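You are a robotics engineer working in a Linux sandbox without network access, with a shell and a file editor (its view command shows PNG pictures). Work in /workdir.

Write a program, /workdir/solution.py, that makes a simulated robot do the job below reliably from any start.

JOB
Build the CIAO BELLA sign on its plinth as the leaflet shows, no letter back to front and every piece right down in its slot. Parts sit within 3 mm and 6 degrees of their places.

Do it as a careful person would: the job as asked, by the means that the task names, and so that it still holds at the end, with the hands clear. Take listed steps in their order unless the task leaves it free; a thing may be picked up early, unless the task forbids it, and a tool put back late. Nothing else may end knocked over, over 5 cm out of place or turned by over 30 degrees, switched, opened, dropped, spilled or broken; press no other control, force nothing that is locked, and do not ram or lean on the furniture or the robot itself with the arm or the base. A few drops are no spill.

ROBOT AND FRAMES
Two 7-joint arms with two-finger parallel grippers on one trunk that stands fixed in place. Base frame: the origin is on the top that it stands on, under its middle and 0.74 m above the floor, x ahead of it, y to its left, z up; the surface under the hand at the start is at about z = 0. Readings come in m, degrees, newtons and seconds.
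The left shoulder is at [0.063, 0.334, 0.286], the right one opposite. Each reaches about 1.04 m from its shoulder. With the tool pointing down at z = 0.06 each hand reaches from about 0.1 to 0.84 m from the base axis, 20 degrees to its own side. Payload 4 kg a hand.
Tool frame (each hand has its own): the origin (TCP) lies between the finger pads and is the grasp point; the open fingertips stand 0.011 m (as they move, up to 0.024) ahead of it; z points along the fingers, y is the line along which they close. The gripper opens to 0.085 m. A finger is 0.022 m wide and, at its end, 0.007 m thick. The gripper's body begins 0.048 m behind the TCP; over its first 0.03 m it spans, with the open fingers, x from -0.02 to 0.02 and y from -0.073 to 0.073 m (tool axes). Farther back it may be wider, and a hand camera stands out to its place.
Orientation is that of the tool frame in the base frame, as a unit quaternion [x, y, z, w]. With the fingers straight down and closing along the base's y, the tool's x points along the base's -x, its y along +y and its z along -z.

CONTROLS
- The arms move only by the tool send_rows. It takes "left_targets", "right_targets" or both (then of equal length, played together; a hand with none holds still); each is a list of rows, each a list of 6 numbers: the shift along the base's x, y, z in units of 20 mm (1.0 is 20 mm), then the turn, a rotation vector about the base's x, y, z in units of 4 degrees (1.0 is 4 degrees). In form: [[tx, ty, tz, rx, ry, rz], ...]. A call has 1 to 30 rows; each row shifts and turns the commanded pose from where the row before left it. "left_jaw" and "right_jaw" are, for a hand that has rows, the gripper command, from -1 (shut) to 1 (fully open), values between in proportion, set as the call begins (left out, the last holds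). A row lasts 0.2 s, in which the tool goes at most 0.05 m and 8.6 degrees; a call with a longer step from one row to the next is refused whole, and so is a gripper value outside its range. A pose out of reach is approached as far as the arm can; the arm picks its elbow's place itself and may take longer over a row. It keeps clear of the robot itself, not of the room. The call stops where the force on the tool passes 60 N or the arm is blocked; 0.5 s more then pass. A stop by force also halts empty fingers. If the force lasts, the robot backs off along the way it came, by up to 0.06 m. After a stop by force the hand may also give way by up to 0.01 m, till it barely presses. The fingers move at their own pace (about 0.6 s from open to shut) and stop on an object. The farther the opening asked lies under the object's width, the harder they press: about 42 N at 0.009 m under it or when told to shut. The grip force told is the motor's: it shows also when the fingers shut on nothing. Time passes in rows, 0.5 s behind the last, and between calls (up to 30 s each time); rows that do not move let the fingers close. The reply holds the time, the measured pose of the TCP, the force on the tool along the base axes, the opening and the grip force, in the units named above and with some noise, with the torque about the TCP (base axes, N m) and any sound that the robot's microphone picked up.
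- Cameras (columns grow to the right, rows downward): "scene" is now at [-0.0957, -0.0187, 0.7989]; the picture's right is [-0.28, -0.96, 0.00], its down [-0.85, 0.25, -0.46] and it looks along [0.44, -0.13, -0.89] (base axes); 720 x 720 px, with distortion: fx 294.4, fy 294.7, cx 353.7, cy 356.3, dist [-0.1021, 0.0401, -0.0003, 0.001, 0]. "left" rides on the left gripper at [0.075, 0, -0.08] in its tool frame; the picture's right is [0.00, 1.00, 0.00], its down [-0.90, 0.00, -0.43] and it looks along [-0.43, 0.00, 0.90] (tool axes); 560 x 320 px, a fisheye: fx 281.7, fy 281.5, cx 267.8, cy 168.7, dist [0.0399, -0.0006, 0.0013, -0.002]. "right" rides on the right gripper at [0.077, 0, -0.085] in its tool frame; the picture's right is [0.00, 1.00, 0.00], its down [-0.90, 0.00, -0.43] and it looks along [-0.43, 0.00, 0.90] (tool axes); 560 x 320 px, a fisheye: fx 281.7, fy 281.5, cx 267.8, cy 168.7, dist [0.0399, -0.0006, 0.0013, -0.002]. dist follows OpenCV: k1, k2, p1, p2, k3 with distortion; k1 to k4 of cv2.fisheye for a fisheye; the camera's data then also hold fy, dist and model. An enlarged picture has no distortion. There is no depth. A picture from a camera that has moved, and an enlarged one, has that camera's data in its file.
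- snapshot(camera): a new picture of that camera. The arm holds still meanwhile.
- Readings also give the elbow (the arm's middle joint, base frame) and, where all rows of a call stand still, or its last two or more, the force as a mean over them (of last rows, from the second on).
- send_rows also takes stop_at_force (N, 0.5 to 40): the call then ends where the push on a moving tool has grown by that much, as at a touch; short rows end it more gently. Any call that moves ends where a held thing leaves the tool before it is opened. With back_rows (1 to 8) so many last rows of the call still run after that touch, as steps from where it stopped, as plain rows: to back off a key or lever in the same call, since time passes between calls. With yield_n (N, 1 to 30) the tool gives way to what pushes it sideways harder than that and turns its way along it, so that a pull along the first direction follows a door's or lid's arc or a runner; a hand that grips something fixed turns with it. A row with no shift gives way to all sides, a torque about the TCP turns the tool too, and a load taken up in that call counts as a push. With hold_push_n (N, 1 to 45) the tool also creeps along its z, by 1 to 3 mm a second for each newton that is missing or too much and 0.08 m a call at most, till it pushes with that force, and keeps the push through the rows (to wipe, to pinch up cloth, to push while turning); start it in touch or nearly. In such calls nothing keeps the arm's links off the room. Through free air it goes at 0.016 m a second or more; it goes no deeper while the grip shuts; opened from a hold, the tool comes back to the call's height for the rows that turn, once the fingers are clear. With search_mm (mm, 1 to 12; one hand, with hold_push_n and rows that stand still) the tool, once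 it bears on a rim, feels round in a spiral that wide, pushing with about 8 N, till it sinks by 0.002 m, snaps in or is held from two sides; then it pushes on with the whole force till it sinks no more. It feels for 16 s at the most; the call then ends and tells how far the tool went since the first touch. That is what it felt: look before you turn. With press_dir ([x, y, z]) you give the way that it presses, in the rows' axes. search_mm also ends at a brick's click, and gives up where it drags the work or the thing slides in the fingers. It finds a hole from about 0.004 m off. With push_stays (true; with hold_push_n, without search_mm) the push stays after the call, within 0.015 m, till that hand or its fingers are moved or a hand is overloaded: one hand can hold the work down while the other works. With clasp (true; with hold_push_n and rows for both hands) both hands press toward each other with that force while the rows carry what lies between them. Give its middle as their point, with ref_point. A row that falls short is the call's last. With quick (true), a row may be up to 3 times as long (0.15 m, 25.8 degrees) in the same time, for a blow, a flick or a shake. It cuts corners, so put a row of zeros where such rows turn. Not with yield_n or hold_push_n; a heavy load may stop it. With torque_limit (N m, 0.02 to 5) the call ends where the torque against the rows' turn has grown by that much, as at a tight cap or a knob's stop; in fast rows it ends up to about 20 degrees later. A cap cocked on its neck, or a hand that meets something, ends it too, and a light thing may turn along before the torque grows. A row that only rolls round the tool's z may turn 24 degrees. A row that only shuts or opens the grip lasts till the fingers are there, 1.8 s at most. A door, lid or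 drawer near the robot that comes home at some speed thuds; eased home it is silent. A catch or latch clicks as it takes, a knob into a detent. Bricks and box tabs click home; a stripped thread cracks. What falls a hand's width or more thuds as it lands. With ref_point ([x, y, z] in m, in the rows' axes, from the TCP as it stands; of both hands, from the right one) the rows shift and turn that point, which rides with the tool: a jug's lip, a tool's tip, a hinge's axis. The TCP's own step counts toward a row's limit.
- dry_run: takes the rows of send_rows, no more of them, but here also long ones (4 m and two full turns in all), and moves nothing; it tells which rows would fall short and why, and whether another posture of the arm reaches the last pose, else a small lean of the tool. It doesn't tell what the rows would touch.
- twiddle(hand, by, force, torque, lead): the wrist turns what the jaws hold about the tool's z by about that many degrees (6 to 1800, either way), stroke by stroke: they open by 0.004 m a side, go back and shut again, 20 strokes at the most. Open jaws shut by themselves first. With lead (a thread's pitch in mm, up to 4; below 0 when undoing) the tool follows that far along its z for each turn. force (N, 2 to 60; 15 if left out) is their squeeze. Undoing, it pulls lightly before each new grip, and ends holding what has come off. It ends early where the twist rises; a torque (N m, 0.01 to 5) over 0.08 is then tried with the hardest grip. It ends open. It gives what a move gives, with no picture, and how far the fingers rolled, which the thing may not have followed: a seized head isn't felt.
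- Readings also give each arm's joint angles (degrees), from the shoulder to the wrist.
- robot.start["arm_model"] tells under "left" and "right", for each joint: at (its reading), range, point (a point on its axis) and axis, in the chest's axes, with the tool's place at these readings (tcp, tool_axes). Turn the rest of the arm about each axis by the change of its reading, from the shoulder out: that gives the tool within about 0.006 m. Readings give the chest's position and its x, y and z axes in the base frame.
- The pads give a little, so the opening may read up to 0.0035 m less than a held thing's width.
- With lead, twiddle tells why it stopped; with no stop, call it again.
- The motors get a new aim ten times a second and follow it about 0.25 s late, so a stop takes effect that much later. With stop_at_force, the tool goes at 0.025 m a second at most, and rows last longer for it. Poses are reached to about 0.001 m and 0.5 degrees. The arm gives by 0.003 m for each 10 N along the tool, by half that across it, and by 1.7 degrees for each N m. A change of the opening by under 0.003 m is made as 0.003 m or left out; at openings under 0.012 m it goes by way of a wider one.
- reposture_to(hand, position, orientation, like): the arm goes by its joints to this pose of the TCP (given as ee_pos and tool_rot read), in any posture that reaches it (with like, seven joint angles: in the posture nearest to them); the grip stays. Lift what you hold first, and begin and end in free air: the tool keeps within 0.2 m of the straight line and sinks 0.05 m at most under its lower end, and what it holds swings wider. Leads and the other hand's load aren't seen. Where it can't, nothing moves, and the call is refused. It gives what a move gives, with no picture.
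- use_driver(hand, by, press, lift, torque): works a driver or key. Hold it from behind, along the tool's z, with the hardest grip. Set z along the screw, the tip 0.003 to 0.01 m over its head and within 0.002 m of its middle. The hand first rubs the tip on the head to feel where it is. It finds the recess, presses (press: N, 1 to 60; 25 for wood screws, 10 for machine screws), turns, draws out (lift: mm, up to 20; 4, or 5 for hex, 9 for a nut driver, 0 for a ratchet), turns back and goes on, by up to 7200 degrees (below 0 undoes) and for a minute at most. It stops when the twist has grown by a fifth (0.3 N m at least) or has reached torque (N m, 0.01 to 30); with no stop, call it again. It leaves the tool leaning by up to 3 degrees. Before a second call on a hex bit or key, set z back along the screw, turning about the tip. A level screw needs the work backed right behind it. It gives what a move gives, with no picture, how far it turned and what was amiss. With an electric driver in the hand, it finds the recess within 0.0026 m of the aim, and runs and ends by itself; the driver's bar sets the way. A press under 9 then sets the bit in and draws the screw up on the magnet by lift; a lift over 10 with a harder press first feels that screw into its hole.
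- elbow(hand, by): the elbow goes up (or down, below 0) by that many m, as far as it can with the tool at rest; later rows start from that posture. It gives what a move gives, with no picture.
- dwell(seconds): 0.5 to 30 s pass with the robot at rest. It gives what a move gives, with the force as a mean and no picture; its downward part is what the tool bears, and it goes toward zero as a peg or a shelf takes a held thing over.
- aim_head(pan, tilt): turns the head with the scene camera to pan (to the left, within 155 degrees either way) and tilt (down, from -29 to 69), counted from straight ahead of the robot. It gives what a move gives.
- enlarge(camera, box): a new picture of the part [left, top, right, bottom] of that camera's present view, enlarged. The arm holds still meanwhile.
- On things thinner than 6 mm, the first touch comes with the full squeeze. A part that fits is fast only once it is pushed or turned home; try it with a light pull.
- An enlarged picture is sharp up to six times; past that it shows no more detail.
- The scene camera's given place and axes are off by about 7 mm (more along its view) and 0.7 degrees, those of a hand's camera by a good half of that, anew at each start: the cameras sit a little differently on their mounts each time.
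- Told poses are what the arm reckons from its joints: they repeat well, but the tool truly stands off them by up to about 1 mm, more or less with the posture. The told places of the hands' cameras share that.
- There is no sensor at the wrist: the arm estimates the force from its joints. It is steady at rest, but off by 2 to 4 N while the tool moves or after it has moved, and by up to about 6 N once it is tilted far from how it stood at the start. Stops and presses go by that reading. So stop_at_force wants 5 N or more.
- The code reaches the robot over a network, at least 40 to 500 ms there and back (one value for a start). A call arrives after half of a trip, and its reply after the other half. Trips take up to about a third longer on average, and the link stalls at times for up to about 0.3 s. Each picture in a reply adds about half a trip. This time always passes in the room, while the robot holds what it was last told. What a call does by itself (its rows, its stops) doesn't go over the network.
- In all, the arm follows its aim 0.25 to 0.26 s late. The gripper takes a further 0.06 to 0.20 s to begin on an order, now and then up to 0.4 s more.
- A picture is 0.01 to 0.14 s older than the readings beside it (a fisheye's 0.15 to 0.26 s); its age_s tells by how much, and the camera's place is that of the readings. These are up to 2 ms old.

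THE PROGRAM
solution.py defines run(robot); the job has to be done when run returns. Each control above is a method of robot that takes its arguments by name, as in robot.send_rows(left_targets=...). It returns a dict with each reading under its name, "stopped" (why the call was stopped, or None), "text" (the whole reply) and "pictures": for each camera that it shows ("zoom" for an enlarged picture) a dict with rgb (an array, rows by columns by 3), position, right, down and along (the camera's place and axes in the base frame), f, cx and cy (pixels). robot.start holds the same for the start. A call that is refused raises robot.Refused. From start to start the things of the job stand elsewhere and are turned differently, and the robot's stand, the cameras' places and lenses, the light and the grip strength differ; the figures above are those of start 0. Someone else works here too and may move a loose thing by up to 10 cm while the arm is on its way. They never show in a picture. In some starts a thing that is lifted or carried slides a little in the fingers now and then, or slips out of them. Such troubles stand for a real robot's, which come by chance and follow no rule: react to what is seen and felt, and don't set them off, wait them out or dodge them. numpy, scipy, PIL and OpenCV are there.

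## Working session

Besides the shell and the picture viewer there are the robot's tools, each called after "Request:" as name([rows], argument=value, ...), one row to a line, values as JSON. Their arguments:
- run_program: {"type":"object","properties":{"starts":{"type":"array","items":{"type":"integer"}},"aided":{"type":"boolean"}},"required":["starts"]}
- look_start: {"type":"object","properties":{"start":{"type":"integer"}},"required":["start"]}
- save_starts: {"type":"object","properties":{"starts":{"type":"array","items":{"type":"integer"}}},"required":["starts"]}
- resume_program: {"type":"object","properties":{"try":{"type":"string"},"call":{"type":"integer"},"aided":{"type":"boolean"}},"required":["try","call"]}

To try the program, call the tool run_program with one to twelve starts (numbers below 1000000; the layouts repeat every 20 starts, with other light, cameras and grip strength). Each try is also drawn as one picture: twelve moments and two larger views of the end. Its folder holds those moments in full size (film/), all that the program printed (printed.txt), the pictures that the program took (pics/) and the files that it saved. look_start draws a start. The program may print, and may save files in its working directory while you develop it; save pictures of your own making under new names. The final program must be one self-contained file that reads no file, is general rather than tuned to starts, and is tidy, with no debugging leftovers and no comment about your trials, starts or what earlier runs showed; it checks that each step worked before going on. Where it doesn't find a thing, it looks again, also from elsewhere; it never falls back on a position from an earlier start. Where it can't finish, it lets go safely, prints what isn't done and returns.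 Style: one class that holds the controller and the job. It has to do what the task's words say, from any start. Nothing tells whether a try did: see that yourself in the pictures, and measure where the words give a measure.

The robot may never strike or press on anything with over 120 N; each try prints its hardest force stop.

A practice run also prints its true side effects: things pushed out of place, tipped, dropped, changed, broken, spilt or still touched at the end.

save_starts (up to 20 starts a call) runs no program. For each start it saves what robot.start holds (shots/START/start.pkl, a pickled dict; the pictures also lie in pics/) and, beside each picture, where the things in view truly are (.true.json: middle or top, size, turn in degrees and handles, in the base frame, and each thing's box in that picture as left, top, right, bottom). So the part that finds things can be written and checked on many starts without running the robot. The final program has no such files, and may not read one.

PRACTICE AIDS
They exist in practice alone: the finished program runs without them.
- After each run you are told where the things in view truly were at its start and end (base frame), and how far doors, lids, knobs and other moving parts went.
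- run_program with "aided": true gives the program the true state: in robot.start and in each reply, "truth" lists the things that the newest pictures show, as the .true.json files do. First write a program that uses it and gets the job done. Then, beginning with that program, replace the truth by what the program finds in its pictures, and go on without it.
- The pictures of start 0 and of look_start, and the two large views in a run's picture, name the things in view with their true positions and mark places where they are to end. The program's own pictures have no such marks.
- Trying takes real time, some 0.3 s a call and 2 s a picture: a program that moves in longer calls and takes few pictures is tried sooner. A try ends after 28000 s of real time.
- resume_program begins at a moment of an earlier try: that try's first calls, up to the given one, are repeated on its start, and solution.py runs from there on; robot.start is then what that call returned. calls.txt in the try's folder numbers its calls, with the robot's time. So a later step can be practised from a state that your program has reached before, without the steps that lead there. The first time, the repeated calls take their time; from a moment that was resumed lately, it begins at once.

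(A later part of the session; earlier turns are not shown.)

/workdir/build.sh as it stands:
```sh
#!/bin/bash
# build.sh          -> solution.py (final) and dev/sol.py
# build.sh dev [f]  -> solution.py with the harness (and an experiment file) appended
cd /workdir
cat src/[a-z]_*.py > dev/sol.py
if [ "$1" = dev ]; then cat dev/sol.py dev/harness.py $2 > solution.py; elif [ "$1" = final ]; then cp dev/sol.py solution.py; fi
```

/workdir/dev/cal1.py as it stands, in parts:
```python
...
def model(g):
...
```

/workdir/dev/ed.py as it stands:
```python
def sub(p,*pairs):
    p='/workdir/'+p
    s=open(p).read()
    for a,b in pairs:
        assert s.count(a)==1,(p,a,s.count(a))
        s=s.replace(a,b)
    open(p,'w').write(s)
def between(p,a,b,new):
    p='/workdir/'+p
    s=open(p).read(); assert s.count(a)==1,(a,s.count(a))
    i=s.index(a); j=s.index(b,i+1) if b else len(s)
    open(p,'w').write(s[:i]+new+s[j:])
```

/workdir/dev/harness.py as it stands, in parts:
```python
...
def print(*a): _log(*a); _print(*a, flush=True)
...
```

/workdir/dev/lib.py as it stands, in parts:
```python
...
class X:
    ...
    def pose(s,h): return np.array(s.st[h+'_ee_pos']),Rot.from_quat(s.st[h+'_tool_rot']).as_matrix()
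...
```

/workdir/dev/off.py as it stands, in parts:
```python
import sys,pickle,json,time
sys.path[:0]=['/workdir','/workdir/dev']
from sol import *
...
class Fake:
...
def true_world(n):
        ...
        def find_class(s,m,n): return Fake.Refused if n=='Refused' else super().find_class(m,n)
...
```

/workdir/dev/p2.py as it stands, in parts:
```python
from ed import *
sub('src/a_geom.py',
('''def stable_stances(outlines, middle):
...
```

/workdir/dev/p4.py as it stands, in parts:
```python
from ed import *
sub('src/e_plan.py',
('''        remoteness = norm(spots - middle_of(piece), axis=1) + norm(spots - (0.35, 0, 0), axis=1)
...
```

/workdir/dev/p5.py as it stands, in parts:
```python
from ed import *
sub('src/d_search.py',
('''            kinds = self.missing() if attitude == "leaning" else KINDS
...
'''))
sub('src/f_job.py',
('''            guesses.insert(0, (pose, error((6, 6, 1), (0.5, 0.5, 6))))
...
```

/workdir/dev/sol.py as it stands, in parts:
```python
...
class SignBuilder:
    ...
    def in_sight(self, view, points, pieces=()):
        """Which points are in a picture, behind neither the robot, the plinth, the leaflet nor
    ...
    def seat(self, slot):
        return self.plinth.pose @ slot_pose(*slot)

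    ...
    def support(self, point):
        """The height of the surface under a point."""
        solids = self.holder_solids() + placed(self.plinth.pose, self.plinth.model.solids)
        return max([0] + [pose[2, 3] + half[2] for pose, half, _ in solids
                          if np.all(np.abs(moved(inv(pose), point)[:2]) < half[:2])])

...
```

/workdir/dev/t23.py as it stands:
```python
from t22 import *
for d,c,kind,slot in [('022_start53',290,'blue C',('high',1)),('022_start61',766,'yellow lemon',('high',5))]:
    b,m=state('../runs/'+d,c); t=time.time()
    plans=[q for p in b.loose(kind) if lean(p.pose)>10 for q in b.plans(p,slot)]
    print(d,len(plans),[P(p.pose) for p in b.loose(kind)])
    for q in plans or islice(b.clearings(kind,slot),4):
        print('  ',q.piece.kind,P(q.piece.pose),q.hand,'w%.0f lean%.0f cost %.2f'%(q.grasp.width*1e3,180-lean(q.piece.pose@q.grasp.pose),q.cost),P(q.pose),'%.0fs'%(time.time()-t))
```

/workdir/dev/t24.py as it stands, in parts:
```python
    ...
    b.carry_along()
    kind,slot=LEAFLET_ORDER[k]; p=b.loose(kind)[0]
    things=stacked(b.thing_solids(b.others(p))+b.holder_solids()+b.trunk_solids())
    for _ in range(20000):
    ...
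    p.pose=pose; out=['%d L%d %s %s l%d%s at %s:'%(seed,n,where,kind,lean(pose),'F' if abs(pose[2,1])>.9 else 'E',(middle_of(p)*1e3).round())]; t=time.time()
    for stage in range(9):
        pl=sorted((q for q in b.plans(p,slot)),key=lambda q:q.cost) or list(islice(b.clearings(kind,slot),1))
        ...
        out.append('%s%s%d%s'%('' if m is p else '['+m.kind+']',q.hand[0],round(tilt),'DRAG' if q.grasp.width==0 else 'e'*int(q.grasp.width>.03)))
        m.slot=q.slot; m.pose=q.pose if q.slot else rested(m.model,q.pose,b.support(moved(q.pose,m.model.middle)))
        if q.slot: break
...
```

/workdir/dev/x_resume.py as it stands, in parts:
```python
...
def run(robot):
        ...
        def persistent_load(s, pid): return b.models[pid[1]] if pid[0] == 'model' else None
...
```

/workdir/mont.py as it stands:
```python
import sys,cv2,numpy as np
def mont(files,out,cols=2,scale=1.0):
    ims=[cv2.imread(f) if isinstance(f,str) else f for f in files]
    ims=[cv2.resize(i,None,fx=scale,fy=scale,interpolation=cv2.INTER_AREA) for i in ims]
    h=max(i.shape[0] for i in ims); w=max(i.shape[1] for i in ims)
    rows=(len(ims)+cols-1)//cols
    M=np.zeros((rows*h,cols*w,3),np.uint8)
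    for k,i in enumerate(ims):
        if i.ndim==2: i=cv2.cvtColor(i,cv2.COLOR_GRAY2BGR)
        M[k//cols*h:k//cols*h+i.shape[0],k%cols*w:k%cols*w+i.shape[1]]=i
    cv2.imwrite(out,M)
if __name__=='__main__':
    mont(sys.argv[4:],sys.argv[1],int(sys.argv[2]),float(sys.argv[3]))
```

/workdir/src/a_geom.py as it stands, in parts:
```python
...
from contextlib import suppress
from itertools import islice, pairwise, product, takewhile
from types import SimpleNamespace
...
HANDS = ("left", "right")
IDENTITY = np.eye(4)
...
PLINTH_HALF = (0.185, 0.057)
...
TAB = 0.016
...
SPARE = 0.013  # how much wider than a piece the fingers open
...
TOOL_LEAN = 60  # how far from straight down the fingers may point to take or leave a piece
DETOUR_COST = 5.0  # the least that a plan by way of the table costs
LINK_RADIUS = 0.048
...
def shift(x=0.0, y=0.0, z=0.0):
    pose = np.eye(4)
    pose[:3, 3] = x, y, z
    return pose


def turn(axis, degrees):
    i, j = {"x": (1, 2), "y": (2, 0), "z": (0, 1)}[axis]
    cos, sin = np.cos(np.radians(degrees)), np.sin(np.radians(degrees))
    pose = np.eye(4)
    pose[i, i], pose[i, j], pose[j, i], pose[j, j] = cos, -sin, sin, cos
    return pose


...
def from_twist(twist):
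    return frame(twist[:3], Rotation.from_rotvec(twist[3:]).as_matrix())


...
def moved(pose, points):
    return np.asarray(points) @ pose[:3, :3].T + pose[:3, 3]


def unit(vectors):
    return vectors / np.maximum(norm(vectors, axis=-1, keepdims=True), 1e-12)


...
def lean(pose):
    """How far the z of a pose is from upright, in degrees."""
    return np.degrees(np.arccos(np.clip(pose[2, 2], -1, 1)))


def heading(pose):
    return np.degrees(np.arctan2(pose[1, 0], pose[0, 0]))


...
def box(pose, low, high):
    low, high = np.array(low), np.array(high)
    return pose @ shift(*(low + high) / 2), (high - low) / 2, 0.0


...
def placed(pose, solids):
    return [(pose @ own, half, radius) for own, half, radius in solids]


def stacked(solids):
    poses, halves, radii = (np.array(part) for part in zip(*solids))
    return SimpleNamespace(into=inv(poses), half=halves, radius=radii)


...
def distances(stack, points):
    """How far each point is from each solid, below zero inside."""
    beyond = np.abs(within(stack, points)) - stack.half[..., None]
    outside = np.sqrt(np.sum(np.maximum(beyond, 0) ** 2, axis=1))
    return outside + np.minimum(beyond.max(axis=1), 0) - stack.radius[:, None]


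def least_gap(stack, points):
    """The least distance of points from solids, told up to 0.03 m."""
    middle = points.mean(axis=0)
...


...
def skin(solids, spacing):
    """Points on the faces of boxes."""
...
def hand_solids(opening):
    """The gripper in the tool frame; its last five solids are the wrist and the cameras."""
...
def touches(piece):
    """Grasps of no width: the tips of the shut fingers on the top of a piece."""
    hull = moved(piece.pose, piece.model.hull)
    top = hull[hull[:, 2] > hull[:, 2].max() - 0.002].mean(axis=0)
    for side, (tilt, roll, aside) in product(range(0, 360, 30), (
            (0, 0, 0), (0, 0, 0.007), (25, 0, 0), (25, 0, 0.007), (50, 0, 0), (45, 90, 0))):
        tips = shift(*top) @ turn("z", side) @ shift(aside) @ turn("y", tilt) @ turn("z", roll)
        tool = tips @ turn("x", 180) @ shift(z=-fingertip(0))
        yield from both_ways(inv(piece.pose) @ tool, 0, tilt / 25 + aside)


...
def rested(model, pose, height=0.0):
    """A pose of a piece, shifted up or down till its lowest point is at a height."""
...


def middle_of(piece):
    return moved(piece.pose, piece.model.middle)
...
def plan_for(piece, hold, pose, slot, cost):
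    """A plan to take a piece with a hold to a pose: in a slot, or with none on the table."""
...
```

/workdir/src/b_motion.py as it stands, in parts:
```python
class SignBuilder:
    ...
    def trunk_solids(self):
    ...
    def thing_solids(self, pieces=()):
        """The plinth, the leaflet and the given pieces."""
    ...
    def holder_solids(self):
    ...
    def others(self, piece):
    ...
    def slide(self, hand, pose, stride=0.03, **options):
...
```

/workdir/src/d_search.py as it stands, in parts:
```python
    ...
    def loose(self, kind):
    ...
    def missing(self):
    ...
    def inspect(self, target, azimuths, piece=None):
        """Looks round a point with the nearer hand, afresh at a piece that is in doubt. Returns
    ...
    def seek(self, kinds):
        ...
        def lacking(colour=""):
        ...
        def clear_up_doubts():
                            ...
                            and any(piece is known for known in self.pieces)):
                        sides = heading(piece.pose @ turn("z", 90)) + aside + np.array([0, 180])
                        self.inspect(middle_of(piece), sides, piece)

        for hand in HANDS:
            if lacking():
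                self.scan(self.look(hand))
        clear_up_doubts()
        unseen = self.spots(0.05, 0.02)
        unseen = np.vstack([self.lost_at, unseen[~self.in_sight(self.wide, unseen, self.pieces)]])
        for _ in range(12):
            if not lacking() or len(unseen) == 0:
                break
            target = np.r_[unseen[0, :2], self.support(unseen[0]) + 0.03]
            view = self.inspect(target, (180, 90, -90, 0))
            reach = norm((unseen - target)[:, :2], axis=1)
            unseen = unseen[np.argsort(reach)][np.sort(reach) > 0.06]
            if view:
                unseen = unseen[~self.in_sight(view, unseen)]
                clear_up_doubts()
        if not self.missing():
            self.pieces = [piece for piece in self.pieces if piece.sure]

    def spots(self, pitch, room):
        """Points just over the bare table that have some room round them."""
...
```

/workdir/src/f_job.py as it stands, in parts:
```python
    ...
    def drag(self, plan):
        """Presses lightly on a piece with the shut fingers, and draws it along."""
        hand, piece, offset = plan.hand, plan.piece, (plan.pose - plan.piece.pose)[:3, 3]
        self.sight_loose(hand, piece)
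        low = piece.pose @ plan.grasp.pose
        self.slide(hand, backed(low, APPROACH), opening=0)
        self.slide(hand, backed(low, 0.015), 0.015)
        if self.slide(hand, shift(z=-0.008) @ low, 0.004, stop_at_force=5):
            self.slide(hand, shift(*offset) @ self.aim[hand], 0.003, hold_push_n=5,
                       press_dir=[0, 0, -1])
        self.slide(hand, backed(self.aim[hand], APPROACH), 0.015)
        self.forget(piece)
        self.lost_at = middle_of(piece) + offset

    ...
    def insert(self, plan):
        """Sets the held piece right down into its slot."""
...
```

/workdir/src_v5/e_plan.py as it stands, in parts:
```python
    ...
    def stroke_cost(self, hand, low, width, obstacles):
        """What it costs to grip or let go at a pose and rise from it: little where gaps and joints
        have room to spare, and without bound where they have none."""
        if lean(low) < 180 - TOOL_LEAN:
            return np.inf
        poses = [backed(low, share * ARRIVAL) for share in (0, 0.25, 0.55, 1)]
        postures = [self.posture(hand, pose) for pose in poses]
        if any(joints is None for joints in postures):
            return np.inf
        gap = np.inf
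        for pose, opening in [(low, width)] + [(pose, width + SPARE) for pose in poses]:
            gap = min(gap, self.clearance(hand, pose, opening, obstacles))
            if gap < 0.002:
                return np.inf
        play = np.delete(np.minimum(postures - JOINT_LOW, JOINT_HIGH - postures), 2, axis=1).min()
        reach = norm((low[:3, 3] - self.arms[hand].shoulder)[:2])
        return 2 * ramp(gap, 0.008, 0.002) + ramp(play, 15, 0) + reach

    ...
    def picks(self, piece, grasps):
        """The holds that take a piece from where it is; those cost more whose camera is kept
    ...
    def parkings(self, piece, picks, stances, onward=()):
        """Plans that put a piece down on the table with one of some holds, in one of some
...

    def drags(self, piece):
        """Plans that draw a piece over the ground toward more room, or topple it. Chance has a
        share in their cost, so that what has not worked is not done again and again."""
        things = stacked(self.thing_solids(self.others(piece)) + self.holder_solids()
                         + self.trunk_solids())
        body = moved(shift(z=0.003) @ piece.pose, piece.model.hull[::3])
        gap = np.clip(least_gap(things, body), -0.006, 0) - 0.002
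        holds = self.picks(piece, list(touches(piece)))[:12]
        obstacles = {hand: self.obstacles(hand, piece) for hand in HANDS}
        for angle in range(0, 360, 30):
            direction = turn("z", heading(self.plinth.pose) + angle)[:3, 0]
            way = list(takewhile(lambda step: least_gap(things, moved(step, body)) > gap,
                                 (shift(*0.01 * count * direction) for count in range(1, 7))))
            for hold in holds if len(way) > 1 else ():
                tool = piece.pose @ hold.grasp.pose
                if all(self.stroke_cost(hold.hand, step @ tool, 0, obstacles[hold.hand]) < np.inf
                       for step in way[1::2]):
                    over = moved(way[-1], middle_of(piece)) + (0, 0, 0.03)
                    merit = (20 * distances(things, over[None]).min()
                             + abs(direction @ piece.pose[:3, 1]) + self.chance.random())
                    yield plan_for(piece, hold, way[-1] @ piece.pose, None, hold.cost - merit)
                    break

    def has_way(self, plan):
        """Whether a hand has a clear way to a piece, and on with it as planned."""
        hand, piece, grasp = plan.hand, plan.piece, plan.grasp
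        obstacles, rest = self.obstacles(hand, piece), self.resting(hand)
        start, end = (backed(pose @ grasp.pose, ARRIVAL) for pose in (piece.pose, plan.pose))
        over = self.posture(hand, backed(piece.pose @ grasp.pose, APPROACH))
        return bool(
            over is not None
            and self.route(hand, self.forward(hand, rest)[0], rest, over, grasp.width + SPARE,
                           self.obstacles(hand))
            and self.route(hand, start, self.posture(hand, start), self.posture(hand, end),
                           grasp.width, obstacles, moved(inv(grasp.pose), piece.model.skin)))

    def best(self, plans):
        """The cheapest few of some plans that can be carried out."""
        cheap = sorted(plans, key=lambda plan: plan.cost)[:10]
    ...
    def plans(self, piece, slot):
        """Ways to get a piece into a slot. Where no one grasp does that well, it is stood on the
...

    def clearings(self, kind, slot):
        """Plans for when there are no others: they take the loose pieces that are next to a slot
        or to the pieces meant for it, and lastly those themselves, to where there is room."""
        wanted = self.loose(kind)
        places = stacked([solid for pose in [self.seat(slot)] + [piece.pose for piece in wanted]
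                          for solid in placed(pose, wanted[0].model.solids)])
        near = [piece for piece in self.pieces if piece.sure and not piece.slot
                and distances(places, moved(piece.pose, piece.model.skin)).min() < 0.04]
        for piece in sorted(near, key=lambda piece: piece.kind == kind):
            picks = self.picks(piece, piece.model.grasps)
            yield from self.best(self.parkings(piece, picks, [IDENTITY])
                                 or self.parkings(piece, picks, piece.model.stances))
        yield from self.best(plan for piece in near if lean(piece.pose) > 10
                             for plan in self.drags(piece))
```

```bash
cd /workdir/dev; cat > /tmp/e.py <<'EOF'
import sys; sys.path.insert(0,'/workdir/dev')
from ed import *
between('src/a_geom.py',"    for side, (tilt, roll, aside) in product(","        tips = shift",
'''    styles = (0, 0, 0), (0, 0, 0.003), (0, 0, 0.007), (25, 0, 0), (25, 0, 0.007), (50, 0, 0), (45, 90, 0)
    for side, (tilt, roll, aside) in product(range(0, 360, 30), TOUCHES):
''')
sub('src/a_geom.py',("""    styles = (0, 0, 0), (0, 0, 0.003), (0, 0, 0.007), (25, 0, 0), (25, 0, 0.007), (50, 0, 0), (45, 90, 0)
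""",""),
("DETOUR_COST = 5.0","""TOUCHES = (  # the tilt and roll of the fingertips on a piece, and how far aside they are
    (0, 0, 0), (0, 0, 0.003), (0, 0, 0.007), (25, 0, 0), (25, 0, 0.007), (50, 0, 0), (45, 90, 0))
DETOUR_COST = 5.0"""))
between('src/d_search.py',"        unseen = self.spots(0.05, 0.02)","        if not self.missing():",
'''        behind = [(x, PLINTH_HALF[1] + 0.008, TAB) for x in np.linspace(-0.15, 0.15, 4)]
        unseen = np.vstack([self.spots(0.05, 0.02), moved(self.plinth.pose, behind)])
        unseen = np.vstack([self.lost_at, unseen[~self.in_sight(self.wide, unseen, self.pieces)]])
        while lacking() and len(unseen):
            target = np.r_[unseen[0, :2], self.support(unseen[0]) + 0.03]
            view = self.inspect(target, (180, 90, -90, 0))
            reach = norm((unseen - target)[:, :2], axis=1)
            unseen = unseen[np.argsort(reach)][np.sort(reach) > (0 if view else 0.06)]
            if view:
                unseen = unseen[~self.in_sight(view, unseen)]
                clear_up_doubts()
''')
between('src/e_plan.py',"    def drags(self, piece):","    def has_way",
'''    def drags(self, piece):
        """Plans that draw a piece over the ground to where it has more room, or topple it. Chance
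        has a share in their cost, so that what has not worked is not done again and again."""
        things = stacked(self.thing_solids(self.others(piece)) + self.holder_solids()
                         + self.trunk_solids())
        body = moved(shift(z=0.003) @ piece.pose, piece.model.hull[::3])
        gap = np.clip(least_gap(things, body), -0.006, 0) - 0.002
        holds = self.picks(piece, list(touches(piece)))
        obstacles = {hand: self.obstacles(hand, piece) for hand in HANDS}

        def has_room(step):
            return least_gap(things, moved(step, body)) > gap

        def can_follow(hold, step):
            tool = step @ piece.pose @ hold.grasp.pose
            return self.stroke_cost(hold.hand, tool, 0, obstacles[hold.hand]) < np.inf

        def merit(step):
            over = moved(step, middle_of(piece)) + (0, 0, 0.03)
            return 30 * distances(things, over[None]).min(initial=0.11) - norm(step[:3, 3])

        for angle in range(0, 360, 30):
            direction = turn("z", heading(self.plinth.pose) + angle)[:3, 0]
            toppling = abs(direction @ piece.pose[:3, 1])
            lengths = np.arange(0.02, 0.07 if toppling > 0.3 else 0.25, 0.02)
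            way = list(takewhile(has_room, (shift(*length * direction) for length in lengths)))
            options = []
            for hold in holds[:12] + holds[12::4]:
                steps = list(takewhile(partial(can_follow, hold), way))
                options += [(hold.cost - merit(step), hold, step) for step in steps]
                if len(steps) == len(way):
                    break
            if options:
                cost, hold, step = min(options, key=lambda option: option[0])
                cost -= toppling + self.chance.random()
                yield plan_for(piece, hold, step @ piece.pose, None, cost)

''')
sub('src/e_plan.py',("for piece in near if lean(piece.pose) > 10\n","for piece in near if lean(piece.pose) > 10 or piece.kind == kind\n"))
sub('src/a_geom.py',("from itertools import","from functools import partial\nfrom itertools import"))
sub('src/f_job.py',("""            self.slide(hand, shift(*offset) @ self.aim[hand], 0.003, hold_push_n=5,
""","""            self.slide(hand, shift(*offset) @ self.aim[hand], norm(offset) / 29, hold_push_n=5,
"""))
sub('dev/t24.py',("p=b.loose(kind)[0]\n","p=b.loose(kind)[0]; b.pieces=[q for q in b.pieces if q is p or q.slot or q.kind!=kind]\n"))
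EOF
python /tmp/e.py; ../build.sh; awk 'length>100' ../src/*.py; python t23.py; cat x_resume.py
export OMP_NUM_THREADS=1 OPENBLAS_NUM_THREADS=1; (timeout 520 python t24.py 0 42 > /tmp/a.txt 2>&1 &) ; timeout 520 python t24.py 42 84 > /tmp/b.txt 2>&1; sleep 5; cat /tmp/a.txt /tmp/b.txt | sort -k3,3 -s | grep "DRAG\|NONE\|LOOP"
```

```text
022_start53 0 ['(132.1 338.0 8.9 h-175.0 l90.9)']
   blue C (132.1 338.0 8.9 h-175.0 l90.9) left w0 lean45 cost -0.60 (132.6 558.0 8.9 h-175.0 l90.9) 6s
   blue C (132.1 338.0 8.9 h-175.0 l90.9) right w0 lean45 cost -0.26 (131.7 138.0 8.9 h-175.0 l90.9) 6s
   blue C (132.1 338.0 8.9 h-175.0 l90.9) left w0 lean45 cost -0.01 (152.2 372.6 8.9 h-175.0 l90.9) 6s
022_start61 0 ['(528.0 235.8 30.8 h-70.8 l102.1)']


# ---- experiment: go on from the dump that follows the resumed call
import glob as _gl
_CASES = {(1, 558): ('017_start1', 250, 'blue I', ('high', 2)), (19, 355): ('017_start19', 175, 'blue A', ('high', 3)),
          (11, 158): ('017_start11', 72, 'pink L', ('low', 2)), (11, 1244): ('017_start11', 496, 'blue I', ('high', 2))}
def run(robot):
    n = int(_os.path.basename(_os.getcwd()).split('start')[-1].split('_')[0]); clock = robot.start['clock']
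    d, call, kind, slot = min(((abs(k[1] - clock), v) for k, v in _CASES.items() if k[0] == n))[1]
    r = _Robot(robot); r.start = _pk.load(open('/workdir/shots/%d/start.pkl' % (n % 20), 'rb'))
    b = _S.b = SignBuilder(r); lens = b.lens
    class U(_pk.Unpickler):
        def persistent_load(s, pid): return b.models[pid[1]] if pid[0] == 'model' else None
    dump, _ = U(open(_gl.glob('/workdir/runs/%s/dbg/*look%03d.pkl' % (d, call))[0], 'rb')).load()
    vars(b).update(dump); b.lens = {c: lens[c] | b.lens[c] for c in lens}; b.plinth.model = plinth_model()
    _S.calls = call - 1; _S.limit = clock + 800; tries = 0
    try:
        b.succeeds(b.take_stock)
        while not b.is_filled(slot) and tries < 14:
            tries += 1 if b.attempt(b.move_piece, kind, slot) else 2
            b.succeeds(b.take_stock)
        print(kind, 'SEATED' if b.is_filled(slot) else 'FAILED', tries)
    except Exception: _log(_tb.format_exc()); print(_tb.format_exc()[-330:])
1 L1 back blue A l90F at [348. -28.   9.]: r0DRAG l0DRAG l0DRAG l0DRAG r45e r0 44s
13 L13 back yellow lemon l51E at [378. -38.  37.]: r0DRAG r0DRAG r0DRAG r0DRAG r39 29s
19 L19 back blue O l90F at [394. -36.   9.]: r0DRAG r0DRAG r0DRAG r0DRAG r0DRAG r0DRAG r0DRAG r0DRAG r0DRAG LOOP 63s
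25 L5 back blue O l94E at [380.   2.  23.]: l25DRAG l53 l0 14s
49 L9 back blue C l90F at [398.  44.   9.]: l0DRAG l0 l45e l0 16s
55 L15 back yellow lemon l102E at [377. -93.  24.]: l25DRAG r12 l55 r0 17s
67 L7 back yellow lemon l180E at [336.  48.  28.]: l0DRAG r45 l55 13s
0 L0 base yellow lemon l90F at [  91. -256.    9.]: r50DRAG l45e l0 52s
6 L6 base pink A l90F at [ 142. -335.    9.]: r45DRAG r45e l12 10s
18 L18 base yellow lemon l90F at [129. 391.   9.]: l50DRAG l45e l0 9s
42 L2 base pink B l90F at [148. 318.   9.]: [yellow lemon]l32 l50DRAG r45e r0 17s
48 L8 base pink E l90F at [  86. -413.    9.]: r45DRAG l0e r45e r0 26s
54 L14 base pink L l118E at [ 147. -285.    9.]: r45DRAG r45DRAG l29 l29 l29 l29 l29 l29 l29 LOOP 86s
8 L8 front blue A l106E at [237. 308.  17.]: r0DRAG r0DRAG r25DRAG l51 l0 31s
44 L4 front blue A l51E at [189.  21.  40.]: l0DRAG r4 r0 23s
50 L10 front blue O l94E at [237.   6.  23.]: l0DRAG l52 r0 14s
56 L16 front pink A l51E at [238. 291.  40.]: r0DRAG l51 11s
68 L8 front blue C l97E at [223. 115.  21.]: r0DRAG r8 r56 l0 16s
5 L5 gap yellow lemon l180E at [293. -76.  54.]: r0DRAG r45 l35 12s
11 L11 gap blue C l97E at [295.   2.  47.]: NONE 3s
17 L17 gap yellow lemon l87E at [245.  56.  52.]: NONE 4s
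23 L3 gap blue C l97E at [ 296. -100.   47.]: NONE 3s
47 L7 gap blue C l0E at [ 248. -208.   74.]: l0DRAG l0 12s
53 L13 gap yellow lemon l102E at [292. -59.  50.]: r0DRAG r12 r55 r0 18s
59 L19 gap yellow lemon l87E at [300.  72.  52.]: NONE 5s
65 L5 gap blue I l180E at [295. -77.  58.]: r0DRAG r45 r47 r0 16s
28 L8 holder blue A l106E at [ 86. -64.  17.]: l0DRAG l0DRAG l16 r16 r51 l0 48s
9 L9 leaflet pink A l90F at [ 507. -249.    9.]: r25DRAG r45e r0 19s
21 L1 leaflet pink L l0E at [451. 261.  48.]: l25DRAG l0 21s
45 L5 leaflet yellow lemon l90F at [594. 181.   9.]: l45DRAG l0e l45e l0 20s
51 L11 leaflet pink A l90F at [488.  14.   9.]: l0DRAG l0e l45e l0 19s
57 L17 leaflet pink B l90F at [ 496. -132.    9.]: r45DRAG l45e r0 11s
63 L3 leaflet blue C l90F at [506.  85.   9.]: l0DRAG l45e r0 18s
```

```bash
cd /workdir/dev; cat > /tmp/e.py <<'EOF'
import sys; sys.path.insert(0,'/workdir/dev')
from ed import *
sub('src/e_plan.py',("            if gap < 0.002:\n","            if gap < (0.002 if width else 0.0005):\n"))
sub('dev/t24.py',("        m.slot=q.slot;","        if len(sys.argv)>4: print(bool(b.plans(p,slot)),q.cost,q.grasp.pose[:3,2:].T,q.pose[:3].round(2),lean(q.pose))\n        m.slot=q.slot;"))
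EOF
python /tmp/e.py; ../build.sh; export OMP_NUM_THREADS=1 OPENBLAS_NUM_THREADS=1; (for s in 11 17 23 59; do python t24.py $s $((s+1)) gap; done > /tmp/a.txt 2>&1 &); sed -i 's/for stage in range(9)/for stage in range(9 if len(sys.argv)<5 else 4)/' t24.py; python t24.py 54 55 base v; cat /tmp/a.txt
```

```text
False -1.2356323799241127 [[ 0.95  -0.168 -0.262]
 [-0.048  0.004  0.007]] [[-0.33 -0.72  0.61  0.1 ]
 [-0.35  0.69  0.63 -0.25]
 [-0.88  0.   -0.48  0.02]] 118.77285232041496
False -2.840154895133444 [[ 0.95  -0.168 -0.262]
 [-0.048  0.004  0.007]] [[-0.33 -0.72  0.61  0.07]
 [-0.35  0.69  0.63 -0.2 ]
 [-0.88  0.   -0.48  0.02]] 118.77285232041496
False 5.315379569050063 [[ 1.    -0.    -0.   ]
 [-0.025  0.     0.007]] [[-0.42 -0.5   0.76  0.36]
 [-0.24  0.87  0.44  0.03]
 [-0.88  0.   -0.48  0.02]] 118.77285232041496
False 4.889441978103793 [[ 1.    -0.    -0.   ]
 [-0.025  0.     0.007]] [[-0.24  0.87  0.44  0.37]
 [ 0.42  0.5  -0.76  0.02]
 [-0.88  0.   -0.48  0.02]] 118.77285232041496
54 L14 base pink L l118E at [ 147. -285.    9.]: r45DRAG r45DRAG l29 l29 LOOP 54s
11 L11 gap blue C l97E at [295.   2.  47.]: r0DRAG r8 r56 r0 14s
17 L17 gap yellow lemon l87E at [245.  56.  52.]: r0DRAG r3 l55 l0 19s
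23 L3 gap blue C l97E at [ 296. -100.   47.]: r0DRAG l8 l56 10s
```

```bash
cd /workdir/dev; cat > t25.py <<'EOF'
from off import *
b=true_world(14); b.lens['scene']['position']=[-.0957,0,.8]
p=b.loose('pink L')[0]; m=p.model
print([round(lean(s)) for s in m.stances])
for shape,m in b.models.items():
  for st in m.stances:
    pose=rested(m,shift(.4,.3)@st); ok=[]
    floor=stacked([box(IDENTITY,(-2,-2,-1),(2,2,0))])
    def free(pose,g): 
        t=pose@g.pose
        return lean(t)>120 and min(least_gap(floor,moved(t,skin(hand_solids(w),.011))) for w in (g.width,g.width+SPARE))>.002
    G=[g for g in m.grasps[::2] if free(pose,g)]
    U=[g for g in G if free(rested(m,shift(.4,.3)),g)]
    R=[g for g in G if lean(g.pose)>120]
    to=sorted({round(lean(s2)) for s2 in m.stances for g in G if free(rested(m,s2),g)})
    print(shape,'l%d'%lean(st),'flat'*int(abs(st[2,1])>.9),len(G),'upright ok',len(U),len(R),to if not U else '')
EOF
python t25.py
```

```text
[90, 90, 119, 180, 97, 51, 0, 51]
A l90 flat 13 upright ok 2 2 
A l90 flat 14 upright ok 2 3 
A l106  3 upright ok 1 1 
A l180  4 upright ok 0 0 [106, 180]
A l106  3 upright ok 1 1 
A l51  9 upright ok 8 8 
A l0  20 upright ok 20 20 
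A l51  9 upright ok 8 8 
B l90 flat 21 upright ok 2 2 
B l90 flat 22 upright ok 2 3 
B l99  5 upright ok 3 3 
B l180  4 upright ok 0 0 [95, 99, 180]
B l95  4 upright ok 2 2 
B l0  20 upright ok 20 20 
C l90 flat 18 upright ok 2 2 
C l90 flat 19 upright ok 2 3 
C l97  6 upright ok 4 4 
C l98  4 upright ok 2 2 
C l51  9 upright ok 8 8 
C l0  20 upright ok 20 20 
C l51  9 upright ok 8 8 
E l90 flat 29 upright ok 2 2 
E l90 flat 30 upright ok 2 3 
E l96  6 upright ok 4 4 
E l180  4 upright ok 0 0 [97, 180]
E l96  4 upright ok 2 2 
E l0  20 upright ok 20 20 
E l51  9 upright ok 8 8 
I l90 flat 35 upright ok 2 2 
I l90 flat 36 upright ok 2 3 
I l101  3 upright ok 1 1 
I l180  4 upright ok 0 0 [102, 180]
I l101  3 upright ok 1 1 
I l51  9 upright ok 8 8 
I l0  20 upright ok 20 20 
I l51  9 upright ok 8 8 
L l90 flat 32 upright ok 2 2 
L l90 flat 33 upright ok 2 3 
L l118  2 upright ok 0 0 [51, 119, 180]
L l180  4 upright ok 0 0 [97, 119, 180]
L l96  4 upright ok 2 2 
L l51  9 upright ok 8 8 
L l0  20 upright ok 20 20 
L l51  9 upright ok 8 8 
O l90 flat 28 upright ok 2 2 
O l90 flat 29 upright ok 2 3 
O l94  6 upright ok 4 4 
O l94  6 upright ok 4 4 
O l0  20 upright ok 20 20 
lemon l90 flat 36 upright ok 2 2 
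lemon l90 flat 37 upright ok 2 3 
lemon l102  4 upright ok 2 2 
lemon l180  4 upright ok 0 0 [87, 102, 180]
lemon l102  4 upright ok 2 2 
lemon l87  7 upright ok 5 5 
lemon l51  9 upright ok 8 8 
lemon l0  20 upright ok 20 20 
lemon l51  9 upright ok 8 8 
lemon l87  7 upright ok 5 5 
```

```bash
cd /workdir/dev; cat > /tmp/e.py <<'EOF'
import sys; sys.path.insert(0,'/workdir/dev')
from ed import *
between('src/e_plan.py',"    def clearings(self, kind, slot):",None,
'''    def clearings(self, kind, slot):
        """Plans for when there are no others: they take away the loose pieces that are next to a
        slot or to the pieces meant for it, and lastly drag those themselves."""
        wanted = self.loose(kind)
        places = stacked([solid for pose in [self.seat(slot)] + [piece.pose for piece in wanted]
                          for solid in placed(pose, wanted[0].model.solids)])
        near = [piece for piece in self.pieces
                if piece.sure and not piece.slot and piece.kind != kind
                and distances(places, moved(piece.pose, piece.model.skin)).min() < 0.04]
        for piece in near:
            picks = self.picks(piece, piece.model.grasps)
            yield from self.best(self.parkings(piece, picks, [IDENTITY])
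                                 or self.parkings(piece, picks, piece.model.stances))
        stuck = wanted + [piece for piece in near if lean(piece.pose) > 10]
        yield from self.best(plan for piece in stuck for plan in self.drags(piece))
''')
sub('dev/t24.py',("        m.slot=q.slot;","        if q.grasp.width==0 and abs(m.pose[2,1])<.5 and abs(unit((q.pose-m.pose)[:3,3])@m.pose[:3,1])>.45:\n            out.append('topple'); up=m.pose[:3,1]*np.sign((q.pose-m.pose)[:3,3]@m.pose[:3,1]); c=moved(q.pose,m.model.middle); q.pose=shift(*c)@from_twist(np.r_[0,0,0,np.cross((0,0,1),up)*np.pi/2])@shift(*-c)@q.pose\n        m.slot=q.slot;"))
EOF
python /tmp/e.py; ../build.sh; export OMP_NUM_THREADS=1 OPENBLAS_NUM_THREADS=1; python t24.py 54 55 base; (timeout 480 python t24.py 100 142 > /tmp/a.txt 2>&1 &) ; timeout 480 python t24.py 142 184 > /tmp/b.txt 2>&1; sleep 5; cat /tmp/a.txt /tmp/b.txt | wc -l; cat /tmp/a.txt /tmp/b.txt | sort -k3,3 -s | grep "DRAG\|NONE\|LOOP\|rror"
```

```text
54 L14 base pink L l118E at [ 147. -285.    9.]: r45DRAG topple l0 r0e r35e l0 19s
48
103 L3 back blue O l94E at [378. -91.  23.]: r25DRAG topple r0 r45e r0 25s
109 L9 back blue O l94E at [392.  23.  23.]: l25DRAG topple l0e l45e l0 17s
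115 L15 back blue O l94E at [376.  99.  23.]: r25DRAG topple l0DRAG r0 r45e r0 48s
145 L5 back blue O l94E at [378.  63.  23.]: l25DRAG topple l0e l45e l0 17s
157 L17 back blue C l98E at [ 326. -140.   21.]: l25DRAG topple r0 r45e r0 12s
163 L3 back blue A l90F at [ 394. -120.    9.]: [yellow lemon]r12 l25DRAG r0e l45e l0 27s
102 L2 base pink A l90F at [ 128. -321.    9.]: l50DRAG r45e l0 17s
108 L8 base pink B l90F at [128. 363.   9.]: l45DRAG l45e r12 11s
114 L14 base pink E l90F at [ 153. -314.    9.]: [blue I]r52 r45DRAG l25DRAG l0e r35e l0 45s
120 L0 base pink L l90F at [  87. -393.    9.]: r50DRAG r25DRAG r25DRAG r25DRAG r25DRAG r25DRAG r25DRAG r25DRAG r25DRAG LOOP 50s
156 L16 base yellow lemon l90F at [ 134. -355.    9.]: r50DRAG l25DRAG l25DRAG l25DRAG l25DRAG r25DRAG l25DRAG l25DRAG l25DRAG LOOP 92s
162 L2 base blue C l90F at [ 126. -359.    9.]: r50DRAG r45e r0 9s
116 L16 front pink L l180E at [241. 117.  32.]: r0DRAG topple r45e r0 30s
152 L12 front blue A l106E at [240.  84.  17.]: l0DRAG topple r45e r0 15s
101 L1 gap blue I l101E at [247.  85.  45.]: r0DRAG r12 r47 r0 16s
107 L7 gap blue C l97E at [248. -56.  47.]: r0DRAG r8 l56 9s
113 L13 gap blue I l51E at [296.  93.  66.]: l0DRAG l29 8s
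119 L19 gap blue A l106E at [298. -69.  43.]: l0DRAG r29 r51 r0 12s
125 L5 gap blue A l106E at [298.  96.  43.]: r0DRAG [blue O]l0 l51 l0 17s
143 L3 gap yellow lemon l180E at [ 294. -171.   54.]: r0DRAG l0DRAG topple r35e r0 36s
149 L9 gap blue I l101E at [ 292. -185.   45.]: r0DRAG r33 r47 r0 14s
155 L15 gap blue C l98E at [296. 113.  47.]: r0DRAG l43 l0 8s
161 L1 gap yellow lemon l102E at [246.  67.  50.]: r0DRAG r12 r55 r0 14s
112 L12 holder pink L l96E at [329. 242.  22.]: l25DRAG topple [blue C]l0 r0DRAG r0e r45e l0 21s
142 L2 holder pink B l180E at [ 376. -358.   54.]: [blue I]r52 r0DRAG topple r0e r45e l0 21s
154 L14 holder pink L l118E at [ 166. -536.    9.]: [yellow lemon]l32 r0DRAG topple r0 r45e r0 46s
160 L0 holder pink B l90F at [ 193. -470.   31.]: [pink L]r32 [blue I]r32 r25DRAG r25DRAG r0 r45e r0 29s
105 L5 leaflet pink L l90F at [ 552. -235.    9.]: NONE 3s
117 L17 leaflet pink E l96E at [566. 282.  22.]: NONE 2s
123 L3 leaflet pink B l95E at [602. 119.  23.]: NONE 3s
147 L7 leaflet pink B l95E at [481.  72.  23.]: l25DRAG r40 l0 8s
153 L13 leaflet blue A l90F at [430. 184.   9.]: l25DRAG r45e l0 16s
```

```bash
cd /workdir/dev; cat > /tmp/e.py <<'EOF'
import sys; sys.path.insert(0,'/workdir/dev')
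from ed import *
sub('src/e_plan.py',("""            return least_gap(things, moved(step, body)) > gap
""","""            x, y, _ = moved(step, middle_of(piece))
            return (x > 0 and self.table.right + 0.05 < y < self.table.left - 0.05
                    and least_gap(things, moved(step, body)) > gap)
"""),
("""            return 30 * distances(things, over[None]).min(initial=0.11) - norm(step[:3, 3])
""","""            room = distances(things, over[None]).min(initial=0.11)
            return 30 * room - 12 * max(0.25 - over[0], 0) - norm(step[:3, 3])
"""))
EOF
python /tmp/e.py; ../build.sh; export OMP_NUM_THREADS=1 OPENBLAS_NUM_THREADS=1; (for s in 120 156 114 0 48; do python t24.py $s $((s+1)) base; done > /tmp/a.txt 2>&1; echo done >> /tmp/a.txt) & timeout 300 python t24.py 200 212 base > /tmp/b.txt 2>&1; wait; cat /tmp/a.txt /tmp/b.txt; python t23.py
```

```text
120 L0 base pink L l90F at [  87. -393.    9.]: r50DRAG r25DRAG r45e r0 12s
156 L16 base yellow lemon l90F at [ 134. -355.    9.]: r50DRAG l0e r45e r0 26s
114 L14 base pink E l90F at [ 153. -314.    9.]: [blue I]r52 r50DRAG r50DRAG l25DRAG l45e r0 54s
0 L0 base yellow lemon l90F at [  91. -256.    9.]: r50DRAG l45e l0 32s
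48 L8 base pink E l90F at [  86. -413.    9.]: NONE 1s
done
200 L0 base pink B l90F at [ 101. -260.    9.]: r50DRAG l35e l0 18s
201 L1 base pink L l90F at [ 109. -409.    9.]: r50DRAG r45e r0 7s
202 L2 base pink L l90F at [ 148. -349.    9.]: r45DRAG r25DRAG r45e r0 15s
203 L3 base pink L l90F at [131. 383.   9.]: l50DRAG l45e l0 7s
204 L4 base blue O l90F at [ 138. -287.    9.]: r50DRAG l0 r45e r0 29s
205 L5 base blue C l97E at [ 92. 239.  21.]: l56 1s
206 L6 base blue C l90F at [ 157. -335.    9.]: r45DRAG r45DRAG r45DRAG r45DRAG r45DRAG r50DRAG r45DRAG r45DRAG r45DRAG LOOP 47s
207 L7 base pink E l90F at [ 109. -388.    9.]: r50DRAG r25DRAG r35e r0 12s
208 L8 base yellow lemon l51E at [130. 377.  37.]: l39 1s
209 L9 base blue A l106E at [131. 326.  17.]: NONE 2s
210 L10 base pink L l118E at [ 143. -350.    9.]: r45DRAG topple l0e l45e l0 12s
211 L11 base pink E l90F at [ 144. -332.    9.]: r45DRAG r0 r45e r0 12s
022_start53 0 ['(132.1 338.0 8.9 h-175.0 l90.9)']
   blue C (132.1 338.0 8.9 h-175.0 l90.9) left w0 lean45 cost 0.84 (132.6 558.0 8.9 h-175.0 l90.9) 7s
   blue C (132.1 338.0 8.9 h-175.0 l90.9) right w0 lean45 cost 1.19 (131.7 138.0 8.9 h-175.0 l90.9) 7s
   blue C (132.1 338.0 8.9 h-175.0 l90.9) left w0 lean45 cost 1.19 (152.2 372.6 8.9 h-175.0 l90.9) 7s
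022_start61 0 ['(528.0 235.8 30.8 h-70.8 l102.1)']
```

```bash
cd /workdir; ls runs/022_start53/dbg | grep "look27[5-9]\|look280"; sed -n 274,282p runs/022_start53/calls.txt | cut -c1-120; ls runs/022_start57/dbg | grep "look35[6-9]\|look36[0-2]"; sed -n 356,363p runs/022_start57/calls.txt | cut -c1-120; head -3 runs/022_start57/calls.txt | cut -c1-150
```

```text
110_look278.pkl
111_look279.pkl
274 548.7 s send_rows
275 549.9 s send_rows
276 550.0 s dry_run
277 553.4 s send_rows
278 553.5 s enlarge
279 553.8 s enlarge
280 555.2 s enlarge
281 557.2 s enlarge
282 575.1 s enlarge
135_look360.pkl
136_look361.pkl
356 791.4 s reposture_to
357 791.6 s enlarge
358 792.1 s enlarge
359 793.9 s enlarge
360 796.3 s enlarge
361 797.5 s enlarge
362 798.9 s dry_run
363 804.6 s send_rows
1 1.9 s aim_head
2 2.1 s enlarge
3 3.5 s send_rows
```

```bash
cd /workdir; python - <<'EOF'
import sys; sys.path.insert(0,'/workdir/dev')
from ed import *
between('dev/x_resume.py',"_CASES = ","def run(robot)","_CASES = {(53, 553): ('022_start53', 278, 'blue C', ('high', 1)), (57, 791): ('022_start57', 360, 'blue O', ('high', 4))}\n")
sub('dev/x_resume.py',("        def persistent_load(s, pid)","        def find_class(s, m, n): return robot.Refused if n == 'Refused' else globals()[n] if n in globals() and m not in ('builtins', 'types') and not m.startswith('numpy') else super().find_class(m, n)\n        def persistent_load(s, pid)"))
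EOF
./build.sh dev dev/x_resume.py
```

```text
(no output)
```

Request:
resume_program(try="runs/022_start53", call=277)

```text
start 53: the program ran to its end; ended at 834 s after 107 calls; force stops 0; side effects: none; picture: runs/023_start53/film.png
truly, at the start (base frame, m): pink b letter middle [0.227, -0.258, 0.046], turned -83.0 degrees; pink e letter middle [0.243, 0.397, 0.046], turned 86.0 degrees; pink l letter middle [0.293, -0.181, 0.046], turned -83.0 degrees; pink l letter middle [0.323, 0.459, 0.046], turned 86.0 degrees; pink a letter middle [0.31, -0.316, 0.046], turned -83.0 degrees; wooden lemon middle [0.161, -0.008, 0.036], turned -117.0 degrees; blue c letter middle [0.318, 0.392, 0.046], turned 86.0 degrees; blue i letter middle [0.218, -0.191, 0.046], turned -83.0 degrees; blue a letter middle [0.253, 0.533, 0.046], turned -94.0 degrees; blue o letter middle [0.248, 0.465, 0.046], turned -94.0 degrees; wooden lemon middle [0.416, 0.521, 0.036], turned 169.0 degrees; leaflet middle [0.536, -0.039, 0.133], turned -81.0 degrees; stepped sign plinth middle [0.308, 0.09, 0.046], turned -90.0 degrees; slotted letter holder middle [0.286, 0.462, 0.011], turned -94.0 degrees; slotted letter holder middle [0.264, -0.253, 0.011], turned -83.0 degrees
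truly, at the end (base frame, m): pink b letter middle [0.275, 0.206, 0.05], turned -89.0 degrees; pink e letter middle [0.275, 0.148, 0.05], turned -90.0 degrees; pink l letter middle [0.275, 0.09, 0.05], turned -90.0 degrees; pink l letter middle [0.275, 0.032, 0.05], turned -90.0 degrees; pink a letter middle [0.275, -0.026, 0.05], turned -90.0 degrees; wooden lemon middle [0.161, -0.008, 0.036], turned -117.0 degrees; blue c letter middle [0.337, 0.177, 0.116], turned -90.0 degrees; blue i letter middle [0.218, -0.191, 0.046], turned -83.0 degrees; blue a letter middle [0.253, 0.533, 0.046], turned -94.0 degrees; blue o letter middle [0.248, 0.465, 0.046], turned -94.0 degrees; wooden lemon middle [0.416, 0.521, 0.036], turned 169.0 degrees; square green bottle middle [0.264, -0.785, 0.05], turned -70.0 degrees; slotted letter holder middle [0.286, 0.462, 0.011], turned -94.0 degrees; square yellow bottle middle [0.369, -0.785, 0.05], turned -82.0 degrees; square blue bottle middle [0.264, -0.875, 0.05], turned -102.0 degrees; square pink bottle middle [0.369, -0.875, 0.05], turned -87.0 degrees
blue C SEATED 5
```

Request:
resume_program(try="runs/022_start57", call=356)

```text
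start 57: the program ran to its end; ended at 1120 s after 135 calls; force stops 0; side effects: sign b on the floor; picture: runs/024_start57/film.png
truly, at the start (base frame, m): pink b letter middle [0.231, -0.329, 0.046], turned -98.0 degrees; pink e letter middle [0.229, 0.314, 0.046], turned 74.0 degrees; pink l letter middle [0.315, -0.272, 0.046], turned -98.0 degrees; pink l letter middle [0.32, 0.358, 0.046], turned 74.0 degrees; pink a letter middle [0.296, -0.407, 0.046], turned -98.0 degrees; wooden lemon middle [0.062, -0.147, 0.036], turned -26.0 degrees; blue c letter middle [0.301, 0.293, 0.046], turned 74.0 degrees; blue i letter middle [0.241, -0.261, 0.046], turned -98.0 degrees; blue a letter middle [0.266, 0.444, 0.046], turned -106.0 degrees; blue o letter middle [0.247, 0.379, 0.046], turned -106.0 degrees; wooden lemon middle [0.397, 0.067, 0.036], turned 91.0 degrees; leaflet middle [0.561, 0.075, 0.133], turned -96.0 degrees; stepped sign plinth middle [0.258, -0.01, 0.046], turned -90.0 degrees; slotted letter holder middle [0.283, 0.369, 0.011], turned -106.0 degrees; slotted letter holder middle [0.268, -0.334, 0.011], turned -98.0 degrees
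truly, at the end (base frame, m): pink b letter middle [0.06, 0.739, -0.731], turned 19.0 degrees; pink e letter middle [0.217, 0.069, 0.049], turned 83.0 degrees; pink l letter middle [0.225, 0.003, 0.058], turned -88.0 degrees; pink l letter middle [0.225, -0.068, 0.05], turned -90.0 degrees; pink a letter middle [0.225, -0.126, 0.05], turned -90.0 degrees; wooden lemon middle [0.062, -0.147, 0.036], turned -26.0 degrees; blue c letter middle [0.287, 0.077, 0.116], turned -90.0 degrees; blue i letter middle [0.287, 0.019, 0.116], turned -90.0 degrees; blue a letter middle [0.286, -0.039, 0.116], turned -90.0 degrees; blue o letter middle [0.287, -0.097, 0.116], turned 89.0 degrees; wooden lemon middle [0.397, 0.067, 0.036], turned 91.0 degrees; square green bottle middle [0.214, -0.885, 0.05], turned -70.0 degrees; slotted letter holder middle [0.283, 0.369, 0.011], turned -106.0 degrees; square yellow bottle middle [0.319, -0.885, 0.05], turned -82.0 degrees; slotted letter holder middle [0.268, -0.334, 0.011], turned -98.0 degrees
blue O SEATED 4
```

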